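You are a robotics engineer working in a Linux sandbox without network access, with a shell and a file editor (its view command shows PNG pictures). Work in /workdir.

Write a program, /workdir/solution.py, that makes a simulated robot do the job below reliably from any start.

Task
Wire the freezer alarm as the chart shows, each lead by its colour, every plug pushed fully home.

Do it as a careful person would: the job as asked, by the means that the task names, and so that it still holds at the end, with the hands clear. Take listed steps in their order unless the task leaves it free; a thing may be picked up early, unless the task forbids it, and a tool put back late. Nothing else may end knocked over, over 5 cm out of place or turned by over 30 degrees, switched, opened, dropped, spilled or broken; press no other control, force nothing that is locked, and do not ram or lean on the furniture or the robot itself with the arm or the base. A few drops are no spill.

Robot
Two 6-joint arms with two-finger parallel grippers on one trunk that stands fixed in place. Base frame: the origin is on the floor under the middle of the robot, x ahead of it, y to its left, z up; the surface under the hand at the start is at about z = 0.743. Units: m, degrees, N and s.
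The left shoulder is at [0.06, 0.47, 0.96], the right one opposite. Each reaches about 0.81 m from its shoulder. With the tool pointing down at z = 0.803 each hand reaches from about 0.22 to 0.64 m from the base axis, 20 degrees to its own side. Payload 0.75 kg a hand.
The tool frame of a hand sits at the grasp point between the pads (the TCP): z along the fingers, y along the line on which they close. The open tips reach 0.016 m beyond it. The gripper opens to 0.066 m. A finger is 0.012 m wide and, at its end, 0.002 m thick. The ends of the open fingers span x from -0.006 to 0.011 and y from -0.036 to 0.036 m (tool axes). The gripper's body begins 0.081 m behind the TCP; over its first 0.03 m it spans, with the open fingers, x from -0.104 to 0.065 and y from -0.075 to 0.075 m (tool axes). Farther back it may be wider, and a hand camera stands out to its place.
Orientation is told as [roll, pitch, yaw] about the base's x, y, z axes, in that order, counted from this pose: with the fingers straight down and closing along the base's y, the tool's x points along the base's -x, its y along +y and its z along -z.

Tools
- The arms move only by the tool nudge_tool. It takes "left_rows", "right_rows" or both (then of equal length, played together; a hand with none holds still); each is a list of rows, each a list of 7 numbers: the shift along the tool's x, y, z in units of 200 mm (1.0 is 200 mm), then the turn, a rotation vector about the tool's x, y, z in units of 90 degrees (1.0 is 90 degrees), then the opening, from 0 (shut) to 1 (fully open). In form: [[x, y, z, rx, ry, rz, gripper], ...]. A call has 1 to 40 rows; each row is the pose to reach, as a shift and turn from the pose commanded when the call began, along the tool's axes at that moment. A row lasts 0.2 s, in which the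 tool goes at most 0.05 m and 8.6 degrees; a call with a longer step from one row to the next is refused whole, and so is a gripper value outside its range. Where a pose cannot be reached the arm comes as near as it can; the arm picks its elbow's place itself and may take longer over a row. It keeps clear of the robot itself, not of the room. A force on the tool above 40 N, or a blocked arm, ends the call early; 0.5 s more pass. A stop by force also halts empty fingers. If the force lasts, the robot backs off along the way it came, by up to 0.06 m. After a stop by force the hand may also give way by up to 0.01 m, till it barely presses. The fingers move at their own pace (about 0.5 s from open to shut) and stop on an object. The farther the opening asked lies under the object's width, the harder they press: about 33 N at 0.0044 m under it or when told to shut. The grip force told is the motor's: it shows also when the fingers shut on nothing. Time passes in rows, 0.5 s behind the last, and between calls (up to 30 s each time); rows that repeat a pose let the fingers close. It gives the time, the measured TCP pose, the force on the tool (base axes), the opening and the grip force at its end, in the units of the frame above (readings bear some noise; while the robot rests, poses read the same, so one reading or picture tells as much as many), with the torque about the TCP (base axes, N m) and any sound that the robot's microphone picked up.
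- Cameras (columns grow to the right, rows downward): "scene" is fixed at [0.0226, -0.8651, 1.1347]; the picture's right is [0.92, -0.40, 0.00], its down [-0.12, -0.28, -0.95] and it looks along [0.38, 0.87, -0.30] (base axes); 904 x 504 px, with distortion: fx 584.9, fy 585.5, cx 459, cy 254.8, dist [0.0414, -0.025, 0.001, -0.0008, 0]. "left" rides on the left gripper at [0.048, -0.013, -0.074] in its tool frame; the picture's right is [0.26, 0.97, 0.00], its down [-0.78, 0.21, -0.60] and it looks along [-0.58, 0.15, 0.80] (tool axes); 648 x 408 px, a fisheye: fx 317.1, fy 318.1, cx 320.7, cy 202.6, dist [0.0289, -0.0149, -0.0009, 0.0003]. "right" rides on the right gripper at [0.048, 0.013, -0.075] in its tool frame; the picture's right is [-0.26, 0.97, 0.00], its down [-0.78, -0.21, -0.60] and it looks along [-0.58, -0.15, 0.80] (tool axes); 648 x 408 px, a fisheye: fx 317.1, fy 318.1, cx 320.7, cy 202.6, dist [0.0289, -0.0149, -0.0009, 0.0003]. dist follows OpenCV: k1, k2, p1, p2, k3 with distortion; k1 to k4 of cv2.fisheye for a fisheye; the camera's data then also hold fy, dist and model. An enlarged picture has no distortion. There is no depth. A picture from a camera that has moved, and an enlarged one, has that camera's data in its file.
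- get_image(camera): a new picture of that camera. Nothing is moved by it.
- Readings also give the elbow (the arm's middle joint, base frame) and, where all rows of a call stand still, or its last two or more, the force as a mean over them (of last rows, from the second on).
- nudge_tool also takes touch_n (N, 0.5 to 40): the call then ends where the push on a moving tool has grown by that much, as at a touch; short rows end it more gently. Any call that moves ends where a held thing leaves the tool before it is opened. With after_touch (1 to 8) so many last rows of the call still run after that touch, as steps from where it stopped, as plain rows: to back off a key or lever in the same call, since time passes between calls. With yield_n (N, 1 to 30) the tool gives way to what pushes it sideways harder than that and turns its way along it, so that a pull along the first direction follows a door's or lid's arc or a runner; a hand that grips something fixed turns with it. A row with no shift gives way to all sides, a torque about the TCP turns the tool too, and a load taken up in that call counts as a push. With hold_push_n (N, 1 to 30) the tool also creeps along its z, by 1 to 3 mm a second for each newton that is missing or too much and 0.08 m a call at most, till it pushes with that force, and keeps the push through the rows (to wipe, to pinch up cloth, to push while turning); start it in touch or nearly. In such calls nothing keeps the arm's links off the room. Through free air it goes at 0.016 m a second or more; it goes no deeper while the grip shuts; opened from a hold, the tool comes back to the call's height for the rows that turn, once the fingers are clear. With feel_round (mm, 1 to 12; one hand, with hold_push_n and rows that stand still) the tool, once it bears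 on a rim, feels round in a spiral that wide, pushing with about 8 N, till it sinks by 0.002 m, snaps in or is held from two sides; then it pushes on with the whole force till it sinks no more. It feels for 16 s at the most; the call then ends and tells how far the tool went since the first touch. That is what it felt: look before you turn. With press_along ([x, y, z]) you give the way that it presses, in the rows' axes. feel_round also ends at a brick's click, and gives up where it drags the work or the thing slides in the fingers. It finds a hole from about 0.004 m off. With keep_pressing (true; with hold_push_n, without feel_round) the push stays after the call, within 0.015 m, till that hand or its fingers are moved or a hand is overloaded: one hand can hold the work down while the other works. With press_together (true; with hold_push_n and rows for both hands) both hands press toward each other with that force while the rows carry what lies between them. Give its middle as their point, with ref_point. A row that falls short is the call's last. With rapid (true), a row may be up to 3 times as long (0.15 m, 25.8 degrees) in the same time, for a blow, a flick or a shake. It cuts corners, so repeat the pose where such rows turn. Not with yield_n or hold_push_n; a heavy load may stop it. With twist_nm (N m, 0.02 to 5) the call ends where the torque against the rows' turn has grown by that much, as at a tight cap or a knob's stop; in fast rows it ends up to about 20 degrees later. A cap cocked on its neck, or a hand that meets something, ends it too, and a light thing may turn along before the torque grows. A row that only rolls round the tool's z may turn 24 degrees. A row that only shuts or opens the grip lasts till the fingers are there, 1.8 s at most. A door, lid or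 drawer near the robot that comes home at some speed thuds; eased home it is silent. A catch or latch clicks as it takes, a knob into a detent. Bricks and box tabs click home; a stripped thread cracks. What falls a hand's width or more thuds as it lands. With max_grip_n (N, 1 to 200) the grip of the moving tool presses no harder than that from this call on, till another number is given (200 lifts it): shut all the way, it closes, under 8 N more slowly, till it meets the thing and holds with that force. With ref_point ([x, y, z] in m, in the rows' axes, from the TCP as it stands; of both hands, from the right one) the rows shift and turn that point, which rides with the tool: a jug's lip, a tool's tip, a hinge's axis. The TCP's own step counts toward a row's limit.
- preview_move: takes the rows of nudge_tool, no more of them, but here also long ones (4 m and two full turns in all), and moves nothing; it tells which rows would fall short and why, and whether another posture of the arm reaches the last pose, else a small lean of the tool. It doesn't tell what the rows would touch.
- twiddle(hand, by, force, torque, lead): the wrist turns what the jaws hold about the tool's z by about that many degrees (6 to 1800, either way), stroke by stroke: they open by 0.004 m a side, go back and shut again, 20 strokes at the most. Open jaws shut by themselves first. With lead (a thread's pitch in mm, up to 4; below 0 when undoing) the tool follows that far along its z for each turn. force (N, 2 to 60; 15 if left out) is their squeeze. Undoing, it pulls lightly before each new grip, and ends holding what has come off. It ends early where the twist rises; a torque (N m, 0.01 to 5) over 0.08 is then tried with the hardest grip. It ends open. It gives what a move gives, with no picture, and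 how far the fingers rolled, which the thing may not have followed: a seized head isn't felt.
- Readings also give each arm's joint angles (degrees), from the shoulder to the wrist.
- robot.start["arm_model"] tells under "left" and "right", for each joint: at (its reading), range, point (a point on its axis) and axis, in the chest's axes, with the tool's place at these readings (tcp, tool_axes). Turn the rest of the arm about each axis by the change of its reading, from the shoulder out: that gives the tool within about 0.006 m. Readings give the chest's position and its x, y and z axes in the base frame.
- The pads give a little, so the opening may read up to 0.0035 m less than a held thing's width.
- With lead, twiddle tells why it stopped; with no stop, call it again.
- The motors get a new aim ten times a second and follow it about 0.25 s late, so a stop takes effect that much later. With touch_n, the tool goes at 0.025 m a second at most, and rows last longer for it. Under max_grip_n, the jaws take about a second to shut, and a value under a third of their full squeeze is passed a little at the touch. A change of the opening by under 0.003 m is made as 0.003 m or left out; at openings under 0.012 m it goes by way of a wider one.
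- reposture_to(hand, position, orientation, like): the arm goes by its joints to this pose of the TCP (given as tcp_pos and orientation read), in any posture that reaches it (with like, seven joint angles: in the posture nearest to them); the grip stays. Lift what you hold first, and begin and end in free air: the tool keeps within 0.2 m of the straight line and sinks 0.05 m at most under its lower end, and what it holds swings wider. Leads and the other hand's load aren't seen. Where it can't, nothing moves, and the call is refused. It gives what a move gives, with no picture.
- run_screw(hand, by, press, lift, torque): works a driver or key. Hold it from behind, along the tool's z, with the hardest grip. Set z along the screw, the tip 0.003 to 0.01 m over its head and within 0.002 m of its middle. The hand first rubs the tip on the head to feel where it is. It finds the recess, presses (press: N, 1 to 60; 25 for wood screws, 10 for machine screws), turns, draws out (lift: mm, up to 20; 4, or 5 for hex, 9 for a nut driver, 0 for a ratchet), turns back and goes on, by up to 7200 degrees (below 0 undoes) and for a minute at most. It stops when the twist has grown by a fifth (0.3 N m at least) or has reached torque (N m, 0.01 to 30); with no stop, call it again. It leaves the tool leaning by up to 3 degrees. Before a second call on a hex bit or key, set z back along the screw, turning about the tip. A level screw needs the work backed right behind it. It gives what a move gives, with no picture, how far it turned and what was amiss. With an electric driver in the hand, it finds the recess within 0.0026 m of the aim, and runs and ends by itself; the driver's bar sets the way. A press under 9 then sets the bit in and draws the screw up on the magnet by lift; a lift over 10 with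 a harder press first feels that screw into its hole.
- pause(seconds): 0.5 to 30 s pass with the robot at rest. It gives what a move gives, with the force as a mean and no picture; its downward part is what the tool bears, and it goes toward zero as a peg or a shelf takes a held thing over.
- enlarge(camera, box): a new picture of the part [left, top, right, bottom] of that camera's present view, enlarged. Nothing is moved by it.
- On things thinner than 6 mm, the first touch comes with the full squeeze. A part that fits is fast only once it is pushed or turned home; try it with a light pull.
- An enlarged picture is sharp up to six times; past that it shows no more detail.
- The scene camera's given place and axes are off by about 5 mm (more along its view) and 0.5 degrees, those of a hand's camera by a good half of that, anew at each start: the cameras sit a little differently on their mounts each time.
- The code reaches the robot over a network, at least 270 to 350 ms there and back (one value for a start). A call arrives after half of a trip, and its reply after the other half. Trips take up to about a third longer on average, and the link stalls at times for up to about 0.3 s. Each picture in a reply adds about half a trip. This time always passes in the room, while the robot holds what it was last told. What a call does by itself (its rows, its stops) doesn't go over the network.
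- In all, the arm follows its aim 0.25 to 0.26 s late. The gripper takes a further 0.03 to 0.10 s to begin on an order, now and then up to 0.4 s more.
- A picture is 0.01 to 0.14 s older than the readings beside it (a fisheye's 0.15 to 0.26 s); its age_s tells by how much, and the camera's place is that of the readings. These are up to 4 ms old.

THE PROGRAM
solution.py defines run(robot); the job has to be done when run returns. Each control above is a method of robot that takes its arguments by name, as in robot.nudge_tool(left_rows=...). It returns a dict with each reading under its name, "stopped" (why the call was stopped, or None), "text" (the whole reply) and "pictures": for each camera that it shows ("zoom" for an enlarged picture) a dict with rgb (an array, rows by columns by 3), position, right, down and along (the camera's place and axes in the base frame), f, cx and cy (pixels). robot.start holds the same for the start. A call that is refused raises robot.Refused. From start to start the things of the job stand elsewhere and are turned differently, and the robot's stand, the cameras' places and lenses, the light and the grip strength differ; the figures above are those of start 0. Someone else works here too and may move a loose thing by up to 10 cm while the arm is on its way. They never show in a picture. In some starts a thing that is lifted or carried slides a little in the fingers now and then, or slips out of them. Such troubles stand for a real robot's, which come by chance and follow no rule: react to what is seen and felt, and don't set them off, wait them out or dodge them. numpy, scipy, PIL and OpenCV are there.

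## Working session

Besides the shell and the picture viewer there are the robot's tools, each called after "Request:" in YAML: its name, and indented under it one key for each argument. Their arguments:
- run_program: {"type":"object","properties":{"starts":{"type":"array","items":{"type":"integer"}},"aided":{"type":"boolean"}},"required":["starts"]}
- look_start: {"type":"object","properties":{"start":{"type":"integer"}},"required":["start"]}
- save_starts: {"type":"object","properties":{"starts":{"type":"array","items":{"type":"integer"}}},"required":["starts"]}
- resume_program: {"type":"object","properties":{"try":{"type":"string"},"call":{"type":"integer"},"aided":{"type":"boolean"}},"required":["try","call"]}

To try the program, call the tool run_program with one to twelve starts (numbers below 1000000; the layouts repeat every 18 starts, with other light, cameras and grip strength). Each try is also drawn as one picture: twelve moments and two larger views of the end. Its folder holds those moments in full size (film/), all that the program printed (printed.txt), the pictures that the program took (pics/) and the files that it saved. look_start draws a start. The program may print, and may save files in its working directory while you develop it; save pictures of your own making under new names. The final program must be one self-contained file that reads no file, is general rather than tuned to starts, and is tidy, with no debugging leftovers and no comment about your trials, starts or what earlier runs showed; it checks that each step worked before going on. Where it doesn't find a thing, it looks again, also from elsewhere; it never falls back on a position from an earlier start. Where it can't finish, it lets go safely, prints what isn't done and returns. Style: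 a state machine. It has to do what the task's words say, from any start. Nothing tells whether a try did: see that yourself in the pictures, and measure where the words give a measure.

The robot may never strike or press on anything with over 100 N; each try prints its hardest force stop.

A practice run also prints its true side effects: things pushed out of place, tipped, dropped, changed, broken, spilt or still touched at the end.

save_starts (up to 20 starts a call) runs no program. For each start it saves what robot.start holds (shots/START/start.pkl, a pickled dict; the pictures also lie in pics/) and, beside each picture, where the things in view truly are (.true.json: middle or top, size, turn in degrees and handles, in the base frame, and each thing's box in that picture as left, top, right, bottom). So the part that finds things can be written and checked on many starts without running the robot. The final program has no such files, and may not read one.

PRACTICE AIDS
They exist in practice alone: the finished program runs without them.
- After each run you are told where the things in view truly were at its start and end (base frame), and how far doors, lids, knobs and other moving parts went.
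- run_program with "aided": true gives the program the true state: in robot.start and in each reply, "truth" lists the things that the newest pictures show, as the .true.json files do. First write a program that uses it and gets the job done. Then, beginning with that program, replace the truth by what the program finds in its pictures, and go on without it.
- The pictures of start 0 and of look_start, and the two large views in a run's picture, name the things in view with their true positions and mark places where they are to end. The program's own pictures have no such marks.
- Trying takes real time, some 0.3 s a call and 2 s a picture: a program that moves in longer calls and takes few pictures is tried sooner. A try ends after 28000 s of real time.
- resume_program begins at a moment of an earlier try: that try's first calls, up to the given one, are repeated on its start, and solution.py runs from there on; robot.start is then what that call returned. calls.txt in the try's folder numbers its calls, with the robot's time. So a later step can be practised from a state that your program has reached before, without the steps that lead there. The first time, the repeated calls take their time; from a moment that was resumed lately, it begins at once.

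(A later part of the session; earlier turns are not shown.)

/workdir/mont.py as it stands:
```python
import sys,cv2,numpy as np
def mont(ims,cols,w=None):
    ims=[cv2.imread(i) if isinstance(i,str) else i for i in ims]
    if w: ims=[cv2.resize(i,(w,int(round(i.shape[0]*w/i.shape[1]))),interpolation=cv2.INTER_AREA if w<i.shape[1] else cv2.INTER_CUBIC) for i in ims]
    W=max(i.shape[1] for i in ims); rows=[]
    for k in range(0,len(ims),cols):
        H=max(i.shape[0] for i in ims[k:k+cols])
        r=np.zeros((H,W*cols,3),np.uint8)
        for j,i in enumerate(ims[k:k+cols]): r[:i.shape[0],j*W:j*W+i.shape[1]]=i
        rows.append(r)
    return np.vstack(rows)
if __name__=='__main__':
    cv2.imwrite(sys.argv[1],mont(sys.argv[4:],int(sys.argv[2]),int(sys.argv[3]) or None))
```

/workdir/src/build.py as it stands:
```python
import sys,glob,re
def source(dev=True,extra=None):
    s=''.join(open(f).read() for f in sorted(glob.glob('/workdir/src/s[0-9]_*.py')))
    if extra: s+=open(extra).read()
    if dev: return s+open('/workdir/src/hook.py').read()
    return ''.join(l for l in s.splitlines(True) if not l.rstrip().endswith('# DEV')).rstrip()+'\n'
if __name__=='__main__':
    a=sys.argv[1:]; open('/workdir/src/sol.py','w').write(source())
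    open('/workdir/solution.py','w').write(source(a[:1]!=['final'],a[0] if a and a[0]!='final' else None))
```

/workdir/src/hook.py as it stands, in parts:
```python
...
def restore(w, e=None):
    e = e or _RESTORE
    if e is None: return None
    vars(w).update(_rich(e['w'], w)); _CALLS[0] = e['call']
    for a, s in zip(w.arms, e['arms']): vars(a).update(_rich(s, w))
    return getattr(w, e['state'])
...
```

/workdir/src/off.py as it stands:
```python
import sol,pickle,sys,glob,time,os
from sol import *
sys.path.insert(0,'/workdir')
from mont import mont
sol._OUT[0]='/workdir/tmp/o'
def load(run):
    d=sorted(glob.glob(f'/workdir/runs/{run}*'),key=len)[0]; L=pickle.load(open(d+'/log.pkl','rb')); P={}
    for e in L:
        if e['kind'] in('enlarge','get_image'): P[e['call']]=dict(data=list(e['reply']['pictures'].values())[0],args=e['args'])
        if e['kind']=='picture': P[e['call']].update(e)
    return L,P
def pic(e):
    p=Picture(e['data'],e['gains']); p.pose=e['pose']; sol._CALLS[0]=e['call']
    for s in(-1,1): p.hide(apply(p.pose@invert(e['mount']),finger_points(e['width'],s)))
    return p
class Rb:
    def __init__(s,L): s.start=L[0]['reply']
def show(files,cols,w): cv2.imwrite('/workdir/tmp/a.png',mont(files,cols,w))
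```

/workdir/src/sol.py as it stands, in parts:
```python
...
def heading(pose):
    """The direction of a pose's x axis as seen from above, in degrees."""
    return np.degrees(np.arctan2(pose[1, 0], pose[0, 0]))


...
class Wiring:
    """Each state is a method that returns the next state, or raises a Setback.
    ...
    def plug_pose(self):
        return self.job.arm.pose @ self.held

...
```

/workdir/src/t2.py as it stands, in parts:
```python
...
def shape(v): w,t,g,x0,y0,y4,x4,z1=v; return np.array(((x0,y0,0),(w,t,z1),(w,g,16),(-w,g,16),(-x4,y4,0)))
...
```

```bash
cd /workdir; cat > pr.sh <<'E'
#!/bin/bash
awk -v a=$2 -v b=$3 '/^#/{n=substr($1,2)+0} n>=a&&n<=b' /workdir/runs/$1/printed.txt | grep -vE "${4:-XXXX}" | sed 's/  */ /g' | cut -c1-150
E
chmod +x pr.sh; ./pr.sh 026_start6 673 690; ./pr.sh 026_start4 604 618; cd runs/026_start6; python3 ../../mont.py /workdir/tmp/a.png 3 450 fit_067[4-9]_P.jpg fit_068*_P.jpg
```

```text
#673 yellow (-169,-78) -84deg s0.84;
#673 STATE choose
#673 JOB yellow [-169. -78.] -84.00 -> the alarm's B left tilt 30.00 roll 0.00 along -13.48 cost 24.90 
#673 STATE grasp
#678 plug yellow support 0.68 filled 0.57 moved [ 1.36 -1.88 -0.57 0. 2.82 -6.01]
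#680 plug yellow support 0.67 filled 0.55 moved [ 1.02 0.39 0.04 0. -0.79 -0.23]
#681 descend 13 [0.09 0.67 1.18 0.22 0.48 0.48] plug z -0.09
#682 descend 6 [-0.77 -0.86 0.92 0.07 0.28 0.56] plug z -0.09
#683 descend 0 [-0.77 -0.6 0.32 0.17 0.28 0.56] plug z -0.09
#686 plug yellow support 0.98 filled 0.44 moved [ 7.56 0.43 1.9 -0. -4.25 0.46]
grasp: the yellow plug is not where it was expected
#686 STATE recover
#686 STATE lay_down
#688 reply ['stopped in row 4 (left hand): the force on the tool passed its limit at 46 N (the readings are from after the stop); the commanded pose i
lay_down: the left arm was stopped in row 4 (left hand): the force on the tool passed its limit at 46 N (the readings are from after the stop); the co
#688 STATE recover
#689 reply ['heard: thud']
#690 STATE scan
#604 yellow (-132,-58) -76deg s0.90;
#604 STATE choose
#604 JOB yellow [-132. -58.] -76.00 -> the alarm's B left tilt 30.00 roll 0.00 along -13.48 cost 23.75 
#604 STATE grasp
#608 plug yellow support 0.74 filled 0.69 moved [-1.36 -0.33 0.41 0. 2.08 -2.78]
#610 plug yellow support 0.74 filled 0.65 moved [ 0.05 0.14 0.03 0. -0.88 -0. ]
#611 descend 13 [ 2.11 2.4 -1.52 -0.26 0.9 -0.4 ] plug z 0.73
#612 descend 6 [-2.17 5.03 -5.16 -0.29 0. 0.12] plug z 0.73
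#613 descend 0 [-4.85 7.9 -9.57 -1.34 -1.27 -0.35] plug z 0.73
grasp: the fingers hold no plug
#616 STATE recover
#618 STATE scan
```

View /workdir/tmp/a.png

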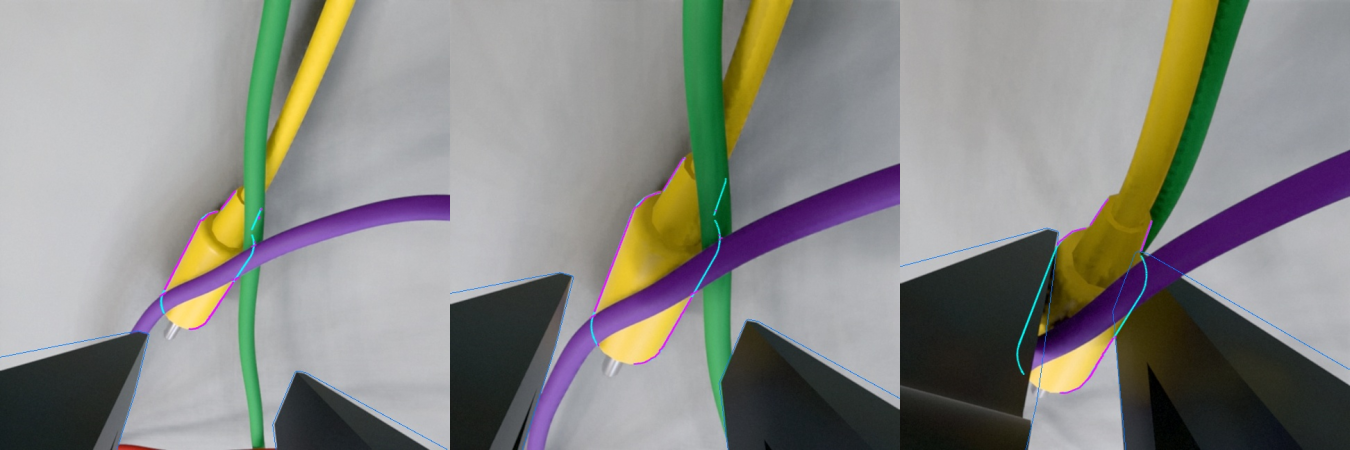

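```bash
cd /workdir/src; python3 build.py; cat > t16.py <<'E'
from off import *
F={}
for run in ('026_start6','026_start4','026_start2','026_start1'):
    L,P=load(run); st=None
    for e in L:
        if e['kind']=='state':
            st=e['state']
            if run.endswith('6') and e['call']==686 and st=='lay_down':
                w=Wiring(Rb(L)); restore(w,e); print('spot',w.job.spot[:3,3],heading(w.job.spot),'plug',w.plug_pose()[:3,3],heading(w.plug_pose()))
        if e['kind']=='nudge_tool':
            n=list(e['args'])[0][:-5]; f=e['reply'][n+'_contact_force']; F.setdefault(st,[]).append(np.linalg.norm(f))
            if run.endswith('6') and 683<e['call']<690: print(e['call'],f,e['reply'][n+'_tcp_pos'],e['reply'][n+'_orientation'],e['reply'][n+'_gripper_width'],len(e['args'][n+'_rows']))
    del L,P
for k,v in F.items(): print(k,len(v),np.percentile(v,[50,90,99,100]))
E
python3 t16.py; cd ../runs/026_start6; python3 ../../mont.py /workdir/tmp/a.png 1 1250 fit_0055_map.jpg fit_0211_map.jpg fit_0673_map.jpg fit_0698_map.jpg; python3 ../../summ.py 026_start6 0 760 | cut -c1-75
```

```text
684 [-5.3, 8.6, 2.4] [0.3522, -0.0721, 0.758] [-0.8, -25.5, -94.3] 0.0118 3
685 [7.5, -11.1, -5.2] [0.3514, -0.0573, 0.782] [-1.2, -25.3, -94.3] 0.0118 6
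spot [-230.   -39.   -38.5] -90.0 plug [-171.39  -80.84  -15.23] -90.80750130669217
687 [2.7, -2.8, -5.5] [0.3542, -0.0567, 0.8471] [-1.0, -24.8, -93.8] 0.0118 4
688 [3.7, -7.4, -3.3] [0.3421, -0.0184, 0.8597] [2.6, -30.0, -92.4] 0.0118 4
689 [1.2, -3.0, -1.6] [0.3392, -0.02, 0.8566] [2.2, -29.5, -92.8] 0.022 3
survey 85 [ 6.75 12.06 15.17 15.97]
read_chart 8 [6.28 8.26 8.74 8.79]
scan 246 [ 6.26  9.22 12.45 13.07]
grasp 419 [ 6.02 11.54 15.94 18.95]
lay_down 20 [ 6.85 10.14 11.65 11.87]
carry 166 [ 5.13  9.17 12.16 12.79]
align 324 [ 8.42 11.26 12.71 14.77]
push 813 [13.41 22.31 30.16 35.9 ]
release 195 [ 5.67 13.4  15.34 16.49]
regrip 125 [ 8.21 12.4  14.38 15.27]
recover 6 [4.13 6.12 7.09 7.19]
inspect 122 [ 8.78 12.   13.22 15.8 ]
finish 16 [4.67 7.69 8.37 8.48]
== /workdir/runs/026_start6
#55 purple [-37 90] 68 -> BELL L t18 r-24 a-14 c40 held(-15.9,2.0) !!grasp:
#82 purple [-118 69] 44 -> BELL L t30 r0 a-13 c22 held(-11.6,-2.6) | in[4. 
#159 purple [-123 -397] -84 -> BELLb R t30 r0 a-13 c7 held(-11.4,-2.4) | in
#211 green [-48 -232] -92 -> BLACK R t24 r16 a-14 c22 !!grasp: the green pl
#224 green [-48 -232] -92 -> BLACK R t24 r16 a-14 c22 !!grasp: the green pl
#237 green [-48 -232] -92 -> BLACK R t0 r10 a-14 c41 SPOT [-110 -214] -90 h
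#264 green [-111 -200] -92 -> BLACK R t30 r0 a-13 c4 held(-12.2,-2.5) | in[
#317 green [-97 243] 84 -> A L t30 r0 a-13 c4 held(-11.6,-2.5) | in[1.8 -0.
#368 red [-157 -298] -84 -> BATTERYb R t30 r0 a-13 c9 held(-12.7,-2.4) | in
#417 red [-246 29] 100 -> DC IN R t30 r0 a-13 c19 held(-14.0,-1.9) | in[0.8
#471 orange [-169 313] 100 -> LAMPb L t30 r0 a-13 c25 held(-16.6,0.3) | in[
#524 orange [-196 -134] -124 -> LAMP R t18 r24 a-14 c36 held(-15.1,-0.0) | 
#602 yellow [-161 346] 92 -> WHITE L t30 r0 a-13 c4 held(-14.4,-2.5) | in[2
#673 yellow [-169 -78] -84 -> B L t30 r0 a-13 c24 !!grasp: the yellow plug 
#698 yellow [-216 -71] -92 -> B L t30 r0 a-13 c7 held(-13.4,-2.5) | in[1.9 
```

View /workdir/tmp/a.png

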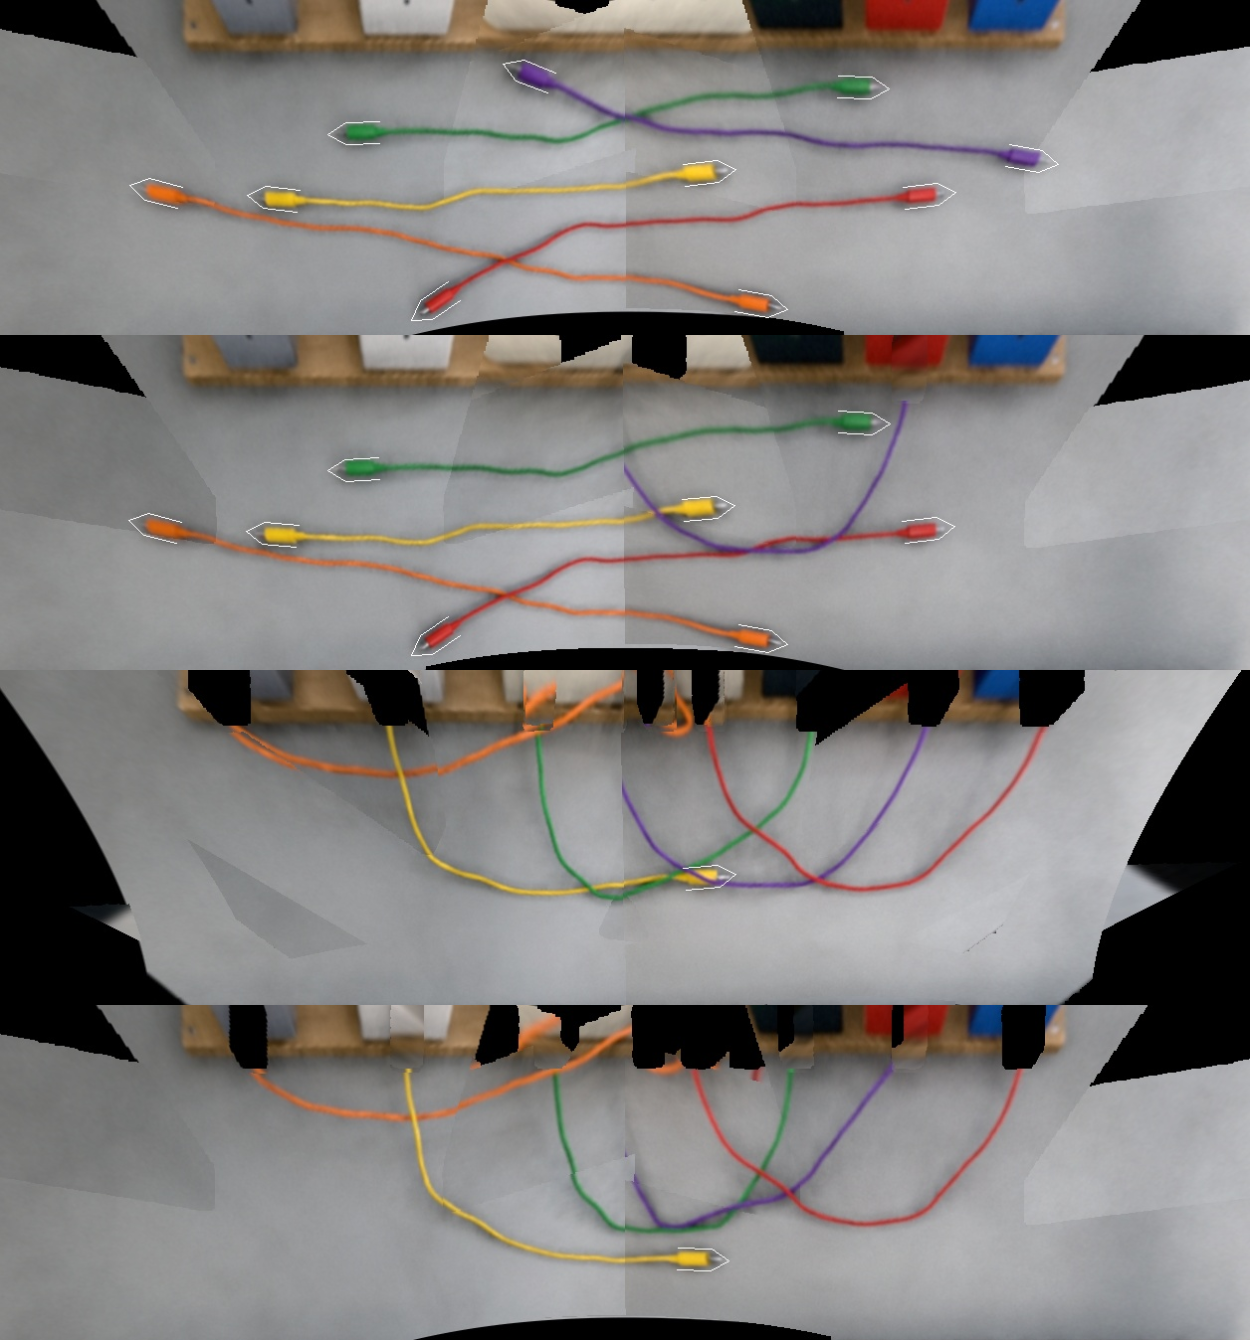

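```bash
cd /workdir/runs/026_start6; ls film | tail -4; python3 -c "
import cv2;im=cv2.imread('film.png');print(im.shape);h=im.shape[0];cv2.imwrite('/workdir/tmp/a.png',im[int(h*0.58):])"
```

```text
08_837s.png
09_1032s.png
10_1274s.png
11_1494s.png
(1000, 1280, 3)
```

View /workdir/tmp/a.png

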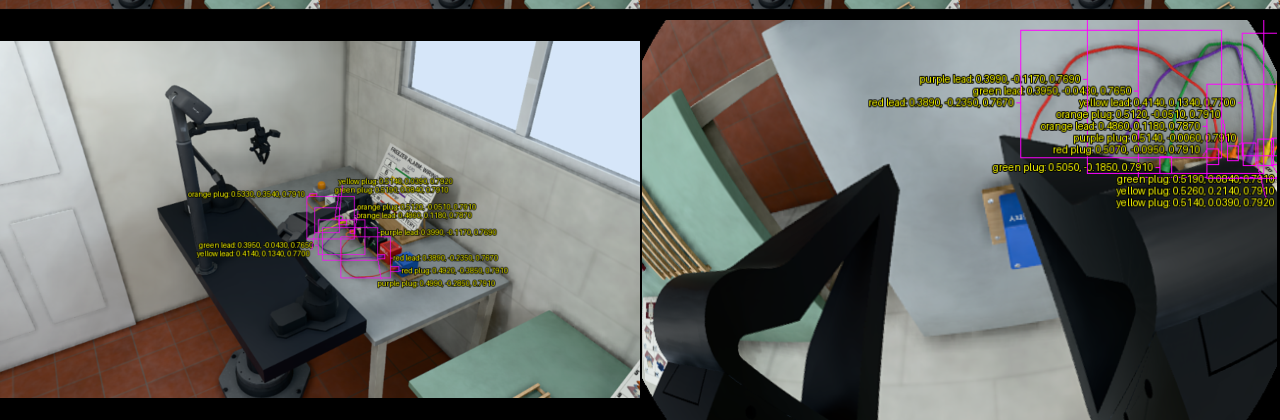

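```bash
cd /workdir/src; ls -la; wc -l s*.py; cat build.py; cat ed.py; cat res.py
```

```text
total 300
drwxr-xr-x  2 agent agent  4096 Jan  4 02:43 .
drwxr-xr-x 10 agent agent  4096 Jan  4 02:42 ..
-rw-r--r--  1 agent agent   530 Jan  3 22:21 build.py
-rw-r--r--  1 agent agent   670 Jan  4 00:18 e1.py
-rw-r--r--  1 agent agent   711 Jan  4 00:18 e2.py
-rw-r--r--  1 agent agent  1580 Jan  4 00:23 e3.py
-rw-r--r--  1 agent agent  1853 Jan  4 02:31 e4.py
-rw-r--r--  1 agent agent   262 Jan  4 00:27 ed.py
-rw-r--r--  1 agent agent  3137 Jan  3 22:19 glyphs.txt
-rw-r--r--  1 agent agent  5426 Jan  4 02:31 hook.py
-rw-r--r--  1 agent agent  1369 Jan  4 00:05 mk_t.py
-rw-r--r--  1 agent agent   795 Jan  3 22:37 off.py
-rw-r--r--  1 agent agent   860 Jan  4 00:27 res.py
-rw-r--r--  1 agent agent  2441 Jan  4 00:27 s1_geometry.py
-rw-r--r--  1 agent agent  9758 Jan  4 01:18 s2_model.py
-rw-r--r--  1 agent agent 23916 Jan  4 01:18 s3_vision.py
-rw-r--r--  1 agent agent 15273 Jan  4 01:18 s4_arm.py
-rw-r--r--  1 agent agent  6721 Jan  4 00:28 s5_planning.py
-rw-r--r--  1 agent agent 24035 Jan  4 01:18 s6_wiring.py
-rw-r--r--  1 agent agent 87570 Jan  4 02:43 sol.py
-rw-r--r--  1 agent agent   397 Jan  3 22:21 t1.py
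-rw-r--r--  1 agent agent   597 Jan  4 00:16 t10.py
-rw-r--r--  1 agent agent  1087 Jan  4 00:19 t11.py
-rw-r--r--  1 agent agent  1018 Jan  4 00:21 t12.py
-rw-r--r--  1 agent agent  1976 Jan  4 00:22 t13.py
-rw-r--r--  1 agent agent  1103 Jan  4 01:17 t14.py
-rw-r--r--  1 agent agent   578 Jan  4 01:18 t15.py
-rw-r--r--  1 agent agent   832 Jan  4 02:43 t16.py
-rw-r--r--  1 agent agent  1923 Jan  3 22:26 t2.py
-rw-r--r--  1 agent agent   787 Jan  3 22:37 t3.py
-rw-r--r--  1 agent agent  1588 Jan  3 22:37 t4.py
-rw-r--r--  1 agent agent  1877 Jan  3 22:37 t5.py
-rw-r--r--  1 agent agent  1409 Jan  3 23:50 t6.py
-rw-r--r--  1 agent agent  1081 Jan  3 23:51 t7.py
-rw-r--r--  1 agent agent   319 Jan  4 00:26 t8.py
-rw-r--r--  1 agent agent   855 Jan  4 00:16 t9.py
-rw-r--r--  1 agent agent    31 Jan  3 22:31 x1.py
    81 s1_geometry.py
   199 s2_model.py
   480 s3_vision.py
   302 s4_arm.py
   148 s5_planning.py
   499 s6_wiring.py
  1800 sol.py
  3509 total
import sys,glob,re
def source(dev=True,extra=None):
    s=''.join(open(f).read() for f in sorted(glob.glob('/workdir/src/s[0-9]_*.py')))
    if extra: s+=open(extra).read()
    if dev: return s+open('/workdir/src/hook.py').read()
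    return ''.join(l for l in s.splitlines(True) if not l.rstrip().endswith('# DEV')).rstrip()+'\n'
if __name__=='__main__':
    a=sys.argv[1:]; open('/workdir/src/sol.py','w').write(source())
    open('/workdir/solution.py','w').write(source(a[:1]!=['final'],a[0] if a and a[0]!='final' else None))
def sub(f,a,b,n=1):
    s=open(f).read(); assert s.count(a)>=1,(f,a); open(f,'w').write(s.replace(a,b) if n==0 else s.replace(a,b,n))
def between(f,a,b,new):
    s=open(f).read(); i=s.index(a); j=s.index(b,i) if b else len(s); open(f,'w').write(s[:i]+new+s[j:])
"""res.py RUN CALL [more calls]: builds a solution that goes on from the last state that began at or before CALL."""
import sys,build,copy
open('/workdir/src/sol.py','w').write(build.source())
from off import *
L,P=load(sys.argv[1]); c=max(e['call'] for e in L if e['kind']=='state' and e['call']<=int(sys.argv[2]))
es=[e for e in L if e['kind']=='state' and e['call']==c]; e=dict(es[-1]); s={k:v for k,v in L[0]['reply'].items() if k.startswith(('left_','right_'))}
s['pictures']={n:{k:(v.shape if k=='rgb' else np.asarray(v).tolist()) for k,v in p.items()} for n,p in L[0]['reply']['pictures'].items()}
e['start']=s
if len(sys.argv)>4: e['state']=sys.argv[4]
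open('/workdir/solution.py','w').write(build.source()+f"inf=np.inf\n_RESTORE={e!r}\n_LIMIT[0]={c+int(sys.argv[3]) if len(sys.argv)>3 else 3000}\n")
print('resume at call',c,[x['state'] for x in es])
```

```bash
cd /workdir/src; cat s1*.py s2*.py
```

```text
"""Wire the freezer alarm as its chart shows, with every plug pushed fully home.

Lengths are in millimetres. Poses are 4 x 4 matrices, most of them in the board's frame: its origin
is the alarm unit's middle socket, x runs into the sockets, y to the left and z up. A plug's frame
sits where the pin leaves the body, with x along the pin. The state machine is the class Wiring.
"""
import contextlib
import copy
import itertools
from collections import Counter
from dataclasses import dataclass

import cv2
import numpy as np
from scipy.optimize import least_squares, linear_sum_assignment
from scipy.spatial import KDTree
from scipy.spatial.transform import Rotation


class Setback(Exception):
    """A step did not work out; the state machine decides how to go on."""


# ---------------------------------------------------------------------------------------------
# Poses
# ---------------------------------------------------------------------------------------------

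def frame(rotation, position):
    pose = np.eye(4)
    pose[:3, :3], pose[:3, 3] = rotation, position
    return pose


def shift(x=0.0, y=0.0, z=0.0):
    return frame(np.eye(3), (x, y, z))


def turn(axis, degrees):
    i, j = {"x": (1, 2), "y": (2, 0), "z": (0, 1)}[axis]
    pose = np.eye(4)
    pose[i, i] = pose[j, j] = np.cos(np.radians(degrees))
    pose[j, i] = np.sin(np.radians(degrees))
    pose[i, j] = -pose[j, i]
    return pose


def invert(pose):
    return frame(pose[:3, :3].T, -pose[:3, :3].T @ pose[:3, 3])


def apply(pose, points):
    return np.asarray(points, float) @ pose[:3, :3].T + pose[:3, 3]


def from_vector(vector):
    """The pose for a shift and a rotation vector in degrees."""
    return frame(Rotation.from_rotvec(np.radians(vector[3:])).as_matrix(), vector[:3])


def to_vector(pose):
    return np.r_[pose[:3, 3], np.degrees(Rotation.from_matrix(pose[:3, :3]).as_rotvec())]


def heading(pose):
    """The direction of a pose's x axis as seen from above, in degrees."""
    return np.degrees(np.arctan2(pose[1, 0], pose[0, 0]))


def unit(vectors):
    return vectors / (np.linalg.norm(vectors, axis=-1, keepdims=True) + 1e-12)


def grid(*axes):
    return np.stack(np.meshgrid(*axes, indexing="ij"), -1).reshape(-1, len(axes)).astype(float)


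def fill(low, high, step):
    """Points that fill a box, corners included."""
    return grid(*(np.linspace(a, b, int(np.ceil((b - a) / step)) + 1) for a, b in zip(low, high)))


# ---------------------------------------------------------------------------------------------
# The things of the job
# ---------------------------------------------------------------------------------------------

@dataclass(frozen=True)
class Socket:
    name: str
    y: float
    on_alarm: bool
    radius: float = 2.2
    depth: float = 14.0

    @property
    def mouth(self):
        return shift(y=self.y)

    def __str__(self):
        return f"the alarm's {self.name}" if self.on_alarm else f"the {self.name} box"


SOCKETS = (
    Socket("LAMP", 360, False), Socket("WHITE FREEZER", 220, False),
    Socket("A", 90, True), Socket("B", 45, True), Socket("BELL", 0, True),
    Socket("LAMP", -45, True), Socket("DC IN", -90, True, 3.25, 10.0),
    Socket("BLACK FREEZER", -180, False), Socket("BELL", -280, False),
    Socket("BATTERY", -380, False, 3.25, 10.0),
)
BOXES = {
    "lamp": ((0, 325, -30), (68, 395, 33)),
    "dome": ((16, 342, 33), (52, 378, 72)),
    "white": ((0, 179, -30), (60, 261, 37)),
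    "white probe": ((22, 212, 37), (38, 228, 77)),
    "alarm": ((0, -119, -30), (80, 119, 62)),
    "black": ((0, -221, -30), (60, -139, 37)),
    "black probe": ((22, -188, 37), (38, -172, 77)),
    "bell": ((0, -316, -30), (70, -244, 43)),
    "battery": ((0, -416, -30), (85, -344, 37)),
    "board": ((-8, -440, -45), (98, 425, -30)),
    "chart": ((120, -360, -45), (350, 360, 330)),
}
TABLE_Z = -45.0
TABLE_HEIGHT = 740.0
WORK_AREA = ((-297, -628), (40, 628))
PLUG_RADIUS = 6.5
PLUG_Z = TABLE_Z + PLUG_RADIUS
PLUG_MIDDLE = -14.0
PLUG_SEATED_X = 1.0
PLUG_BODY = ((0, 5.8), (-0.2, 6.3), (-0.7, 6.5), (-26.7, 6.5), (-27.35, 6.33), (-27.83, 5.85),
             (-28, 5.2))
PLUG_SLEEVE = ((-28, 4.2), (-38, 3.05))
PLUG_PIN = ((0, 3.2), (14, 3.2))
PLUG_CORD = ((-38, 2.4), (-52, 4.0))

# Lowest and highest hue in degrees, and least saturation.
LEAD_COLOURS = {
    "red": (-35, 12, 0.5), "orange": (12, 36, 0.5), "yellow": (38, 70, 0.45),
    "green": (95, 170, 0.4), "purple": (250, 310, 0.35),
}
COLOURS = {**LEAD_COLOURS, "blue": (195, 240, 0.5), "wood": (20, 50, 0.25)}

# Text, y of its middle, z of its base line, height, width, and whether it is light on dark.
LABELS = (
    ("LAMP", 360.35, 12.72, 14.25, 57.62, True), ("WHITE", 220.35, 24.38, 8.72, 40.34, False),
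    ("FREEZER", 220.33, 10.68, 8.78, 58.42, False), ("A", 90.22, 12.19, 12.87, 13.55, False),
    ("B", 45.3, 12.23, 12.93, 13.45, False), ("BELL", 0.26, 13.84, 9.77, 37.0, False),
    ("LAMP", -44.69, 14.2, 9.02, 36.78, False), ("DC IN", -89.65, 14.02, 9.41, 37.22, False),
    ("Frostrell", 88.0, 43.83, 7.22, 41.43, False), ("FREEZER", 37.52, 43.83, 7.22, 48.37, False),
    ("ALARM", -7.74, 43.83, 7.22, 37.31, False), ("BLACK", -179.76, 24.28, 8.85, 43.85, True),
    ("FREEZER", -179.76, 10.62, 8.85, 58.45, True), ("BELL", -279.86, 16.52, 16.3, 61.47, True),
    ("BATTERY", -379.88, 17.3, 9.35, 61.69, True),
)

# The typeface at a height of 100: each letter's advance, outline and holes.
GLYPHS = {
    "A": (105.0, "101,0 80,0 72,26 33,26 25,0 4,0 40,100 65,100 | 52,85 38,41 67,41"),
    "B": (105.0, "91,10 80,3 71,1 10,0 10,100 67,99 80,96 86,91 92,82 91,67 84,57 74,53 87,49 "
                 "97,38 98,24 96,16 | 71,67 71,76 66,82 57,84 31,84 31,60 60,60 66,62 | 77,34 "
                 "72,41 63,44 31,44 31,16 69,17 76,24"),
    "C": (105.0, "67,-1 49,-1 29,5 19,12 9,29 6,50 9,72 19,88 34,98 56,101 76,98 91,89 100,74 "
                 "81,69 76,77 70,82 62,85 51,85 37,79 30,69 27,56 28,40 32,27 40,19 52,15 68,17 "
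                 "77,23 83,34 101,27 94,15 87,8 80,4"),
    "D": (105.0, "85,87 95,72 99,51 96,32 88,17 79,8 64,2 10,0 10,100 61,99 75,94 | 63,80 50,84 "
                 "31,84 31,16 53,16 61,19 67,23 74,32 78,46 77,61 72,72"),
    "E": (96.9, "10,0 10,100 88,100 88,84 31,84 31,59 84,59 84,43 31,43 31,16 91,16 91,0"),
    "F": (88.8, "83,100 83,84 31,84 31,53 82,53 82,37 31,37 31,0 10,0 10,100"),
    "H": (105.0, "95,0 74,0 74,43 31,43 31,0 10,0 10,100 31,100 31,60 74,60 74,100 95,100"),
    "I": (40.4, "10,0 10,100 31,100 31,0"),
    "K": (105.0, "104,0 79,0 43,46 31,36 31,0 10,0 10,100 31,100 31,55 76,100 100,100 57,58"),
    "L": (88.8, "84,0 10,0 10,100 31,100 31,16 84,16"),
    "M": (121.1, "111,0 93,0 93,82 68,0 53,0 27,82 28,0 10,0 10,100 38,100 61,25 83,100 111,100"),
    "N": (105.0, "95,0 71,0 27,77 28,0 10,0 10,100 34,100 78,22 77,100 95,100"),
    "P": (96.9, "82,92 90,82 92,73 91,59 86,49 78,41 66,36 31,35 31,0 10,0 10,100 60,100 75,96 "
                "| 69,77 58,83 31,84 31,51 56,51 65,54 70,63"),
    "R": (105.0, "102,0 78,0 55,38 31,38 31,0 10,0 10,100 71,99 80,97 90,90 97,75 96,60 87,48 "
                 "75,42 | 74,77 63,83 31,84 31,54 61,54 70,57 75,65"),
    "T": (88.8, "87,100 87,84 55,84 55,0 34,0 34,84 2,84 2,100"),
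    "W": (137.2, "111,0 86,0 69,79 50,0 25,0 0,100 21,100 39,20 57,100 81,100 98,20 116,100 "
                 "137,100"),
    "Y": (96.9, "59,0 38,0 38,41 2,100 24,100 48,58 73,100 95,100 59,41"),
    "Z": (88.8, "85,0 4,0 4,15 58,84 10,84 10,100 82,100 82,85 28,16 85,16"),
    "r": (56.6, "10,0 10,77 29,77 29,60 35,72 39,76 46,78 54,77 54,61 46,62 39,60 32,51 30,41 "
                "30,0"),
    "o": (88.8, "83,38 81,22 73,9 60,1 44,-1 28,1 16,9 8,22 6,38 8,55 16,68 28,76 44,78 61,76 "
                "73,68 81,55 | 52,63 39,64 35,62 29,53 27,38 28,27 33,17 39,13 49,13 54,15 "
                "60,24 62,38 61,50 58,58"),
    "s": (80.8, "69,7 55,0 35,-1 19,2 9,10 5,19 23,22 28,14 41,12 51,13 56,19 56,24 52,27 22,35"
                " 11,44 9,51 8,59 10,65 17,72 27,77 45,78 57,76 68,69 73,58 55,56 51,63 41,65 "
                "30,63 26,57 28,53 31,51 59,43 70,36 74,30 75,22 74,16"),
    "t": (48.4, "30,-1 22,0 16,4 13,10 11,63 2,63 2,77 12,77 19,95 31,95 31,77 46,77 46,63 "
                "31,63 32,19 36,13 47,13 47,1"),
    "e": (80.8, "42,-1 26,1 15,9 8,21 6,39 8,56 15,68 27,76 42,78 56,75 67,67 74,54 76,35 27,35"
                " 30,20 38,13 49,13 53,16 56,21 75,19 67,8 56,1 | 27,47 57,47 52,61 48,64 42,66"
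                " 35,64 31,61"),
    "l": (40.4, "10,0 10,105 30,105 30,0"),
    " ": (40.4, ""),
}
KERNING = {"AT": -10.8, "RY": -5.4, " A": -8.0}


def set_text(text):
    """The text's outlines, each with a flag for holes, and its width."""
    outlines, x = [], 0.0
    for index, letter in enumerate(text):
        advance, shape = GLYPHS[letter]
        for number, part in enumerate(filter(None, shape.split("|"))):
            corners = np.array([corner.split(",") for corner in part.split()], float)
            outlines.append((corners + (x, 0), number > 0))
        x += advance + KERNING.get(text[index:index + 2], 0)
    return outlines, x


def trace(corners, step, closed=True):
    """Evenly spaced points along a polyline, with its direction at each."""
    corners = np.vstack([corners, corners[:1]]) if closed else np.asarray(corners, float)
    sides = np.diff(corners, axis=0)
    ends = np.r_[0, np.cumsum(np.linalg.norm(sides, axis=1))]
    along = np.arange(step / 2, ends[-1], step)
    side = np.searchsorted(ends, along) - 1
    directions = unit(sides[side])
    return corners[side] + directions * (along - ends[side])[:, None], directions


def face_edges():
    """Points on the edges of all labels and sockets, with normals toward the lighter side."""
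    loops = []
    for text, middle, base, height, width, light in LABELS:
        outlines, length = set_text(text)
        for corners, hole in outlines:
            y = middle - (corners[:, 0] / length - 0.5) * width
            loops.append((np.c_[y, base + corners[:, 1] * height / 100], light != hole))
    angles = np.linspace(0, 2 * np.pi, 24, endpoint=False)
    for socket in SOCKETS:
        loops.append((socket.radius * np.c_[np.cos(angles), np.sin(angles)] + (socket.y, 0), False))
    points, normals = [], []
    for corners, light in loops:
        along, directions = trace(corners, 0.8)
        inward = np.sign(cv2.contourArea(np.float32(corners), True))
        points.append(along)
        normals.append(directions[:, ::-1] * (-1, 1) * (inward if light else -inward))
    return tuple(np.insert(np.vstack(part), 0, 0, axis=1) for part in (points, normals))


FACE_POINTS, FACE_NORMALS = face_edges()


def revolve(profile):
    """The corners of a solid of revolution about x."""
    angles = np.linspace(0, 2 * np.pi, 40, endpoint=False)
    return np.vstack([np.c_[np.full(40, x), radius * np.cos(angles), radius * np.sin(angles)]
                      for x, radius in profile])


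# ---------------------------------------------------------------------------------------------
# The hand, in its tool frame
# ---------------------------------------------------------------------------------------------

TOOL_DOWN = np.diag([-1.0, 1.0, -1.0, 1.0])
FULL_OPENING = 66.0
TIP_Z = 16.0
TIP_HALF_WIDTH = 5.0
FINGER_END = ((8.05, 9.1, 0), (4.94, 1.42, 16.5), (4.94, -0.07, 16), (-4.94, -0.07, 16),
              (-10.5, 1.47, 0))
HAND_BODY = np.vstack([fill(low, high, 13) for low, high in (
    ((-22, -76, -98), (22, 76, -74)), ((-35, -25, -133), (34, 25, -90)),
    ((-112, -21, -132), (-55, 21, -85)), ((45, -23, -98), (66, 23, -76)),
    ((-28, -28, -230), (28, 28, -133)))])
PLATFORM = ((-400, -625, 785), (180, 625, 836))


def finger_points(opening, side):
    """Points on the long edges of one finger."""
    z, stations = np.linspace(TIP_Z, -74, 16), (-75, -50, -35, TIP_Z)
    inner = (22, 27, 22, TIP_HALF_WIDTH), (10.2, 7.4, 5.7, 0)
    outer = (18, 20, 16.6, TIP_HALF_WIDTH), (27, 28, 26, 1.5)
    return np.vstack([np.c_[edge * np.interp(z, stations, x),
                            side * (opening / 2 + np.interp(z, stations, y)), z]
                      for edge in (-1, 1) for x, y in (inner, outer)])
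```

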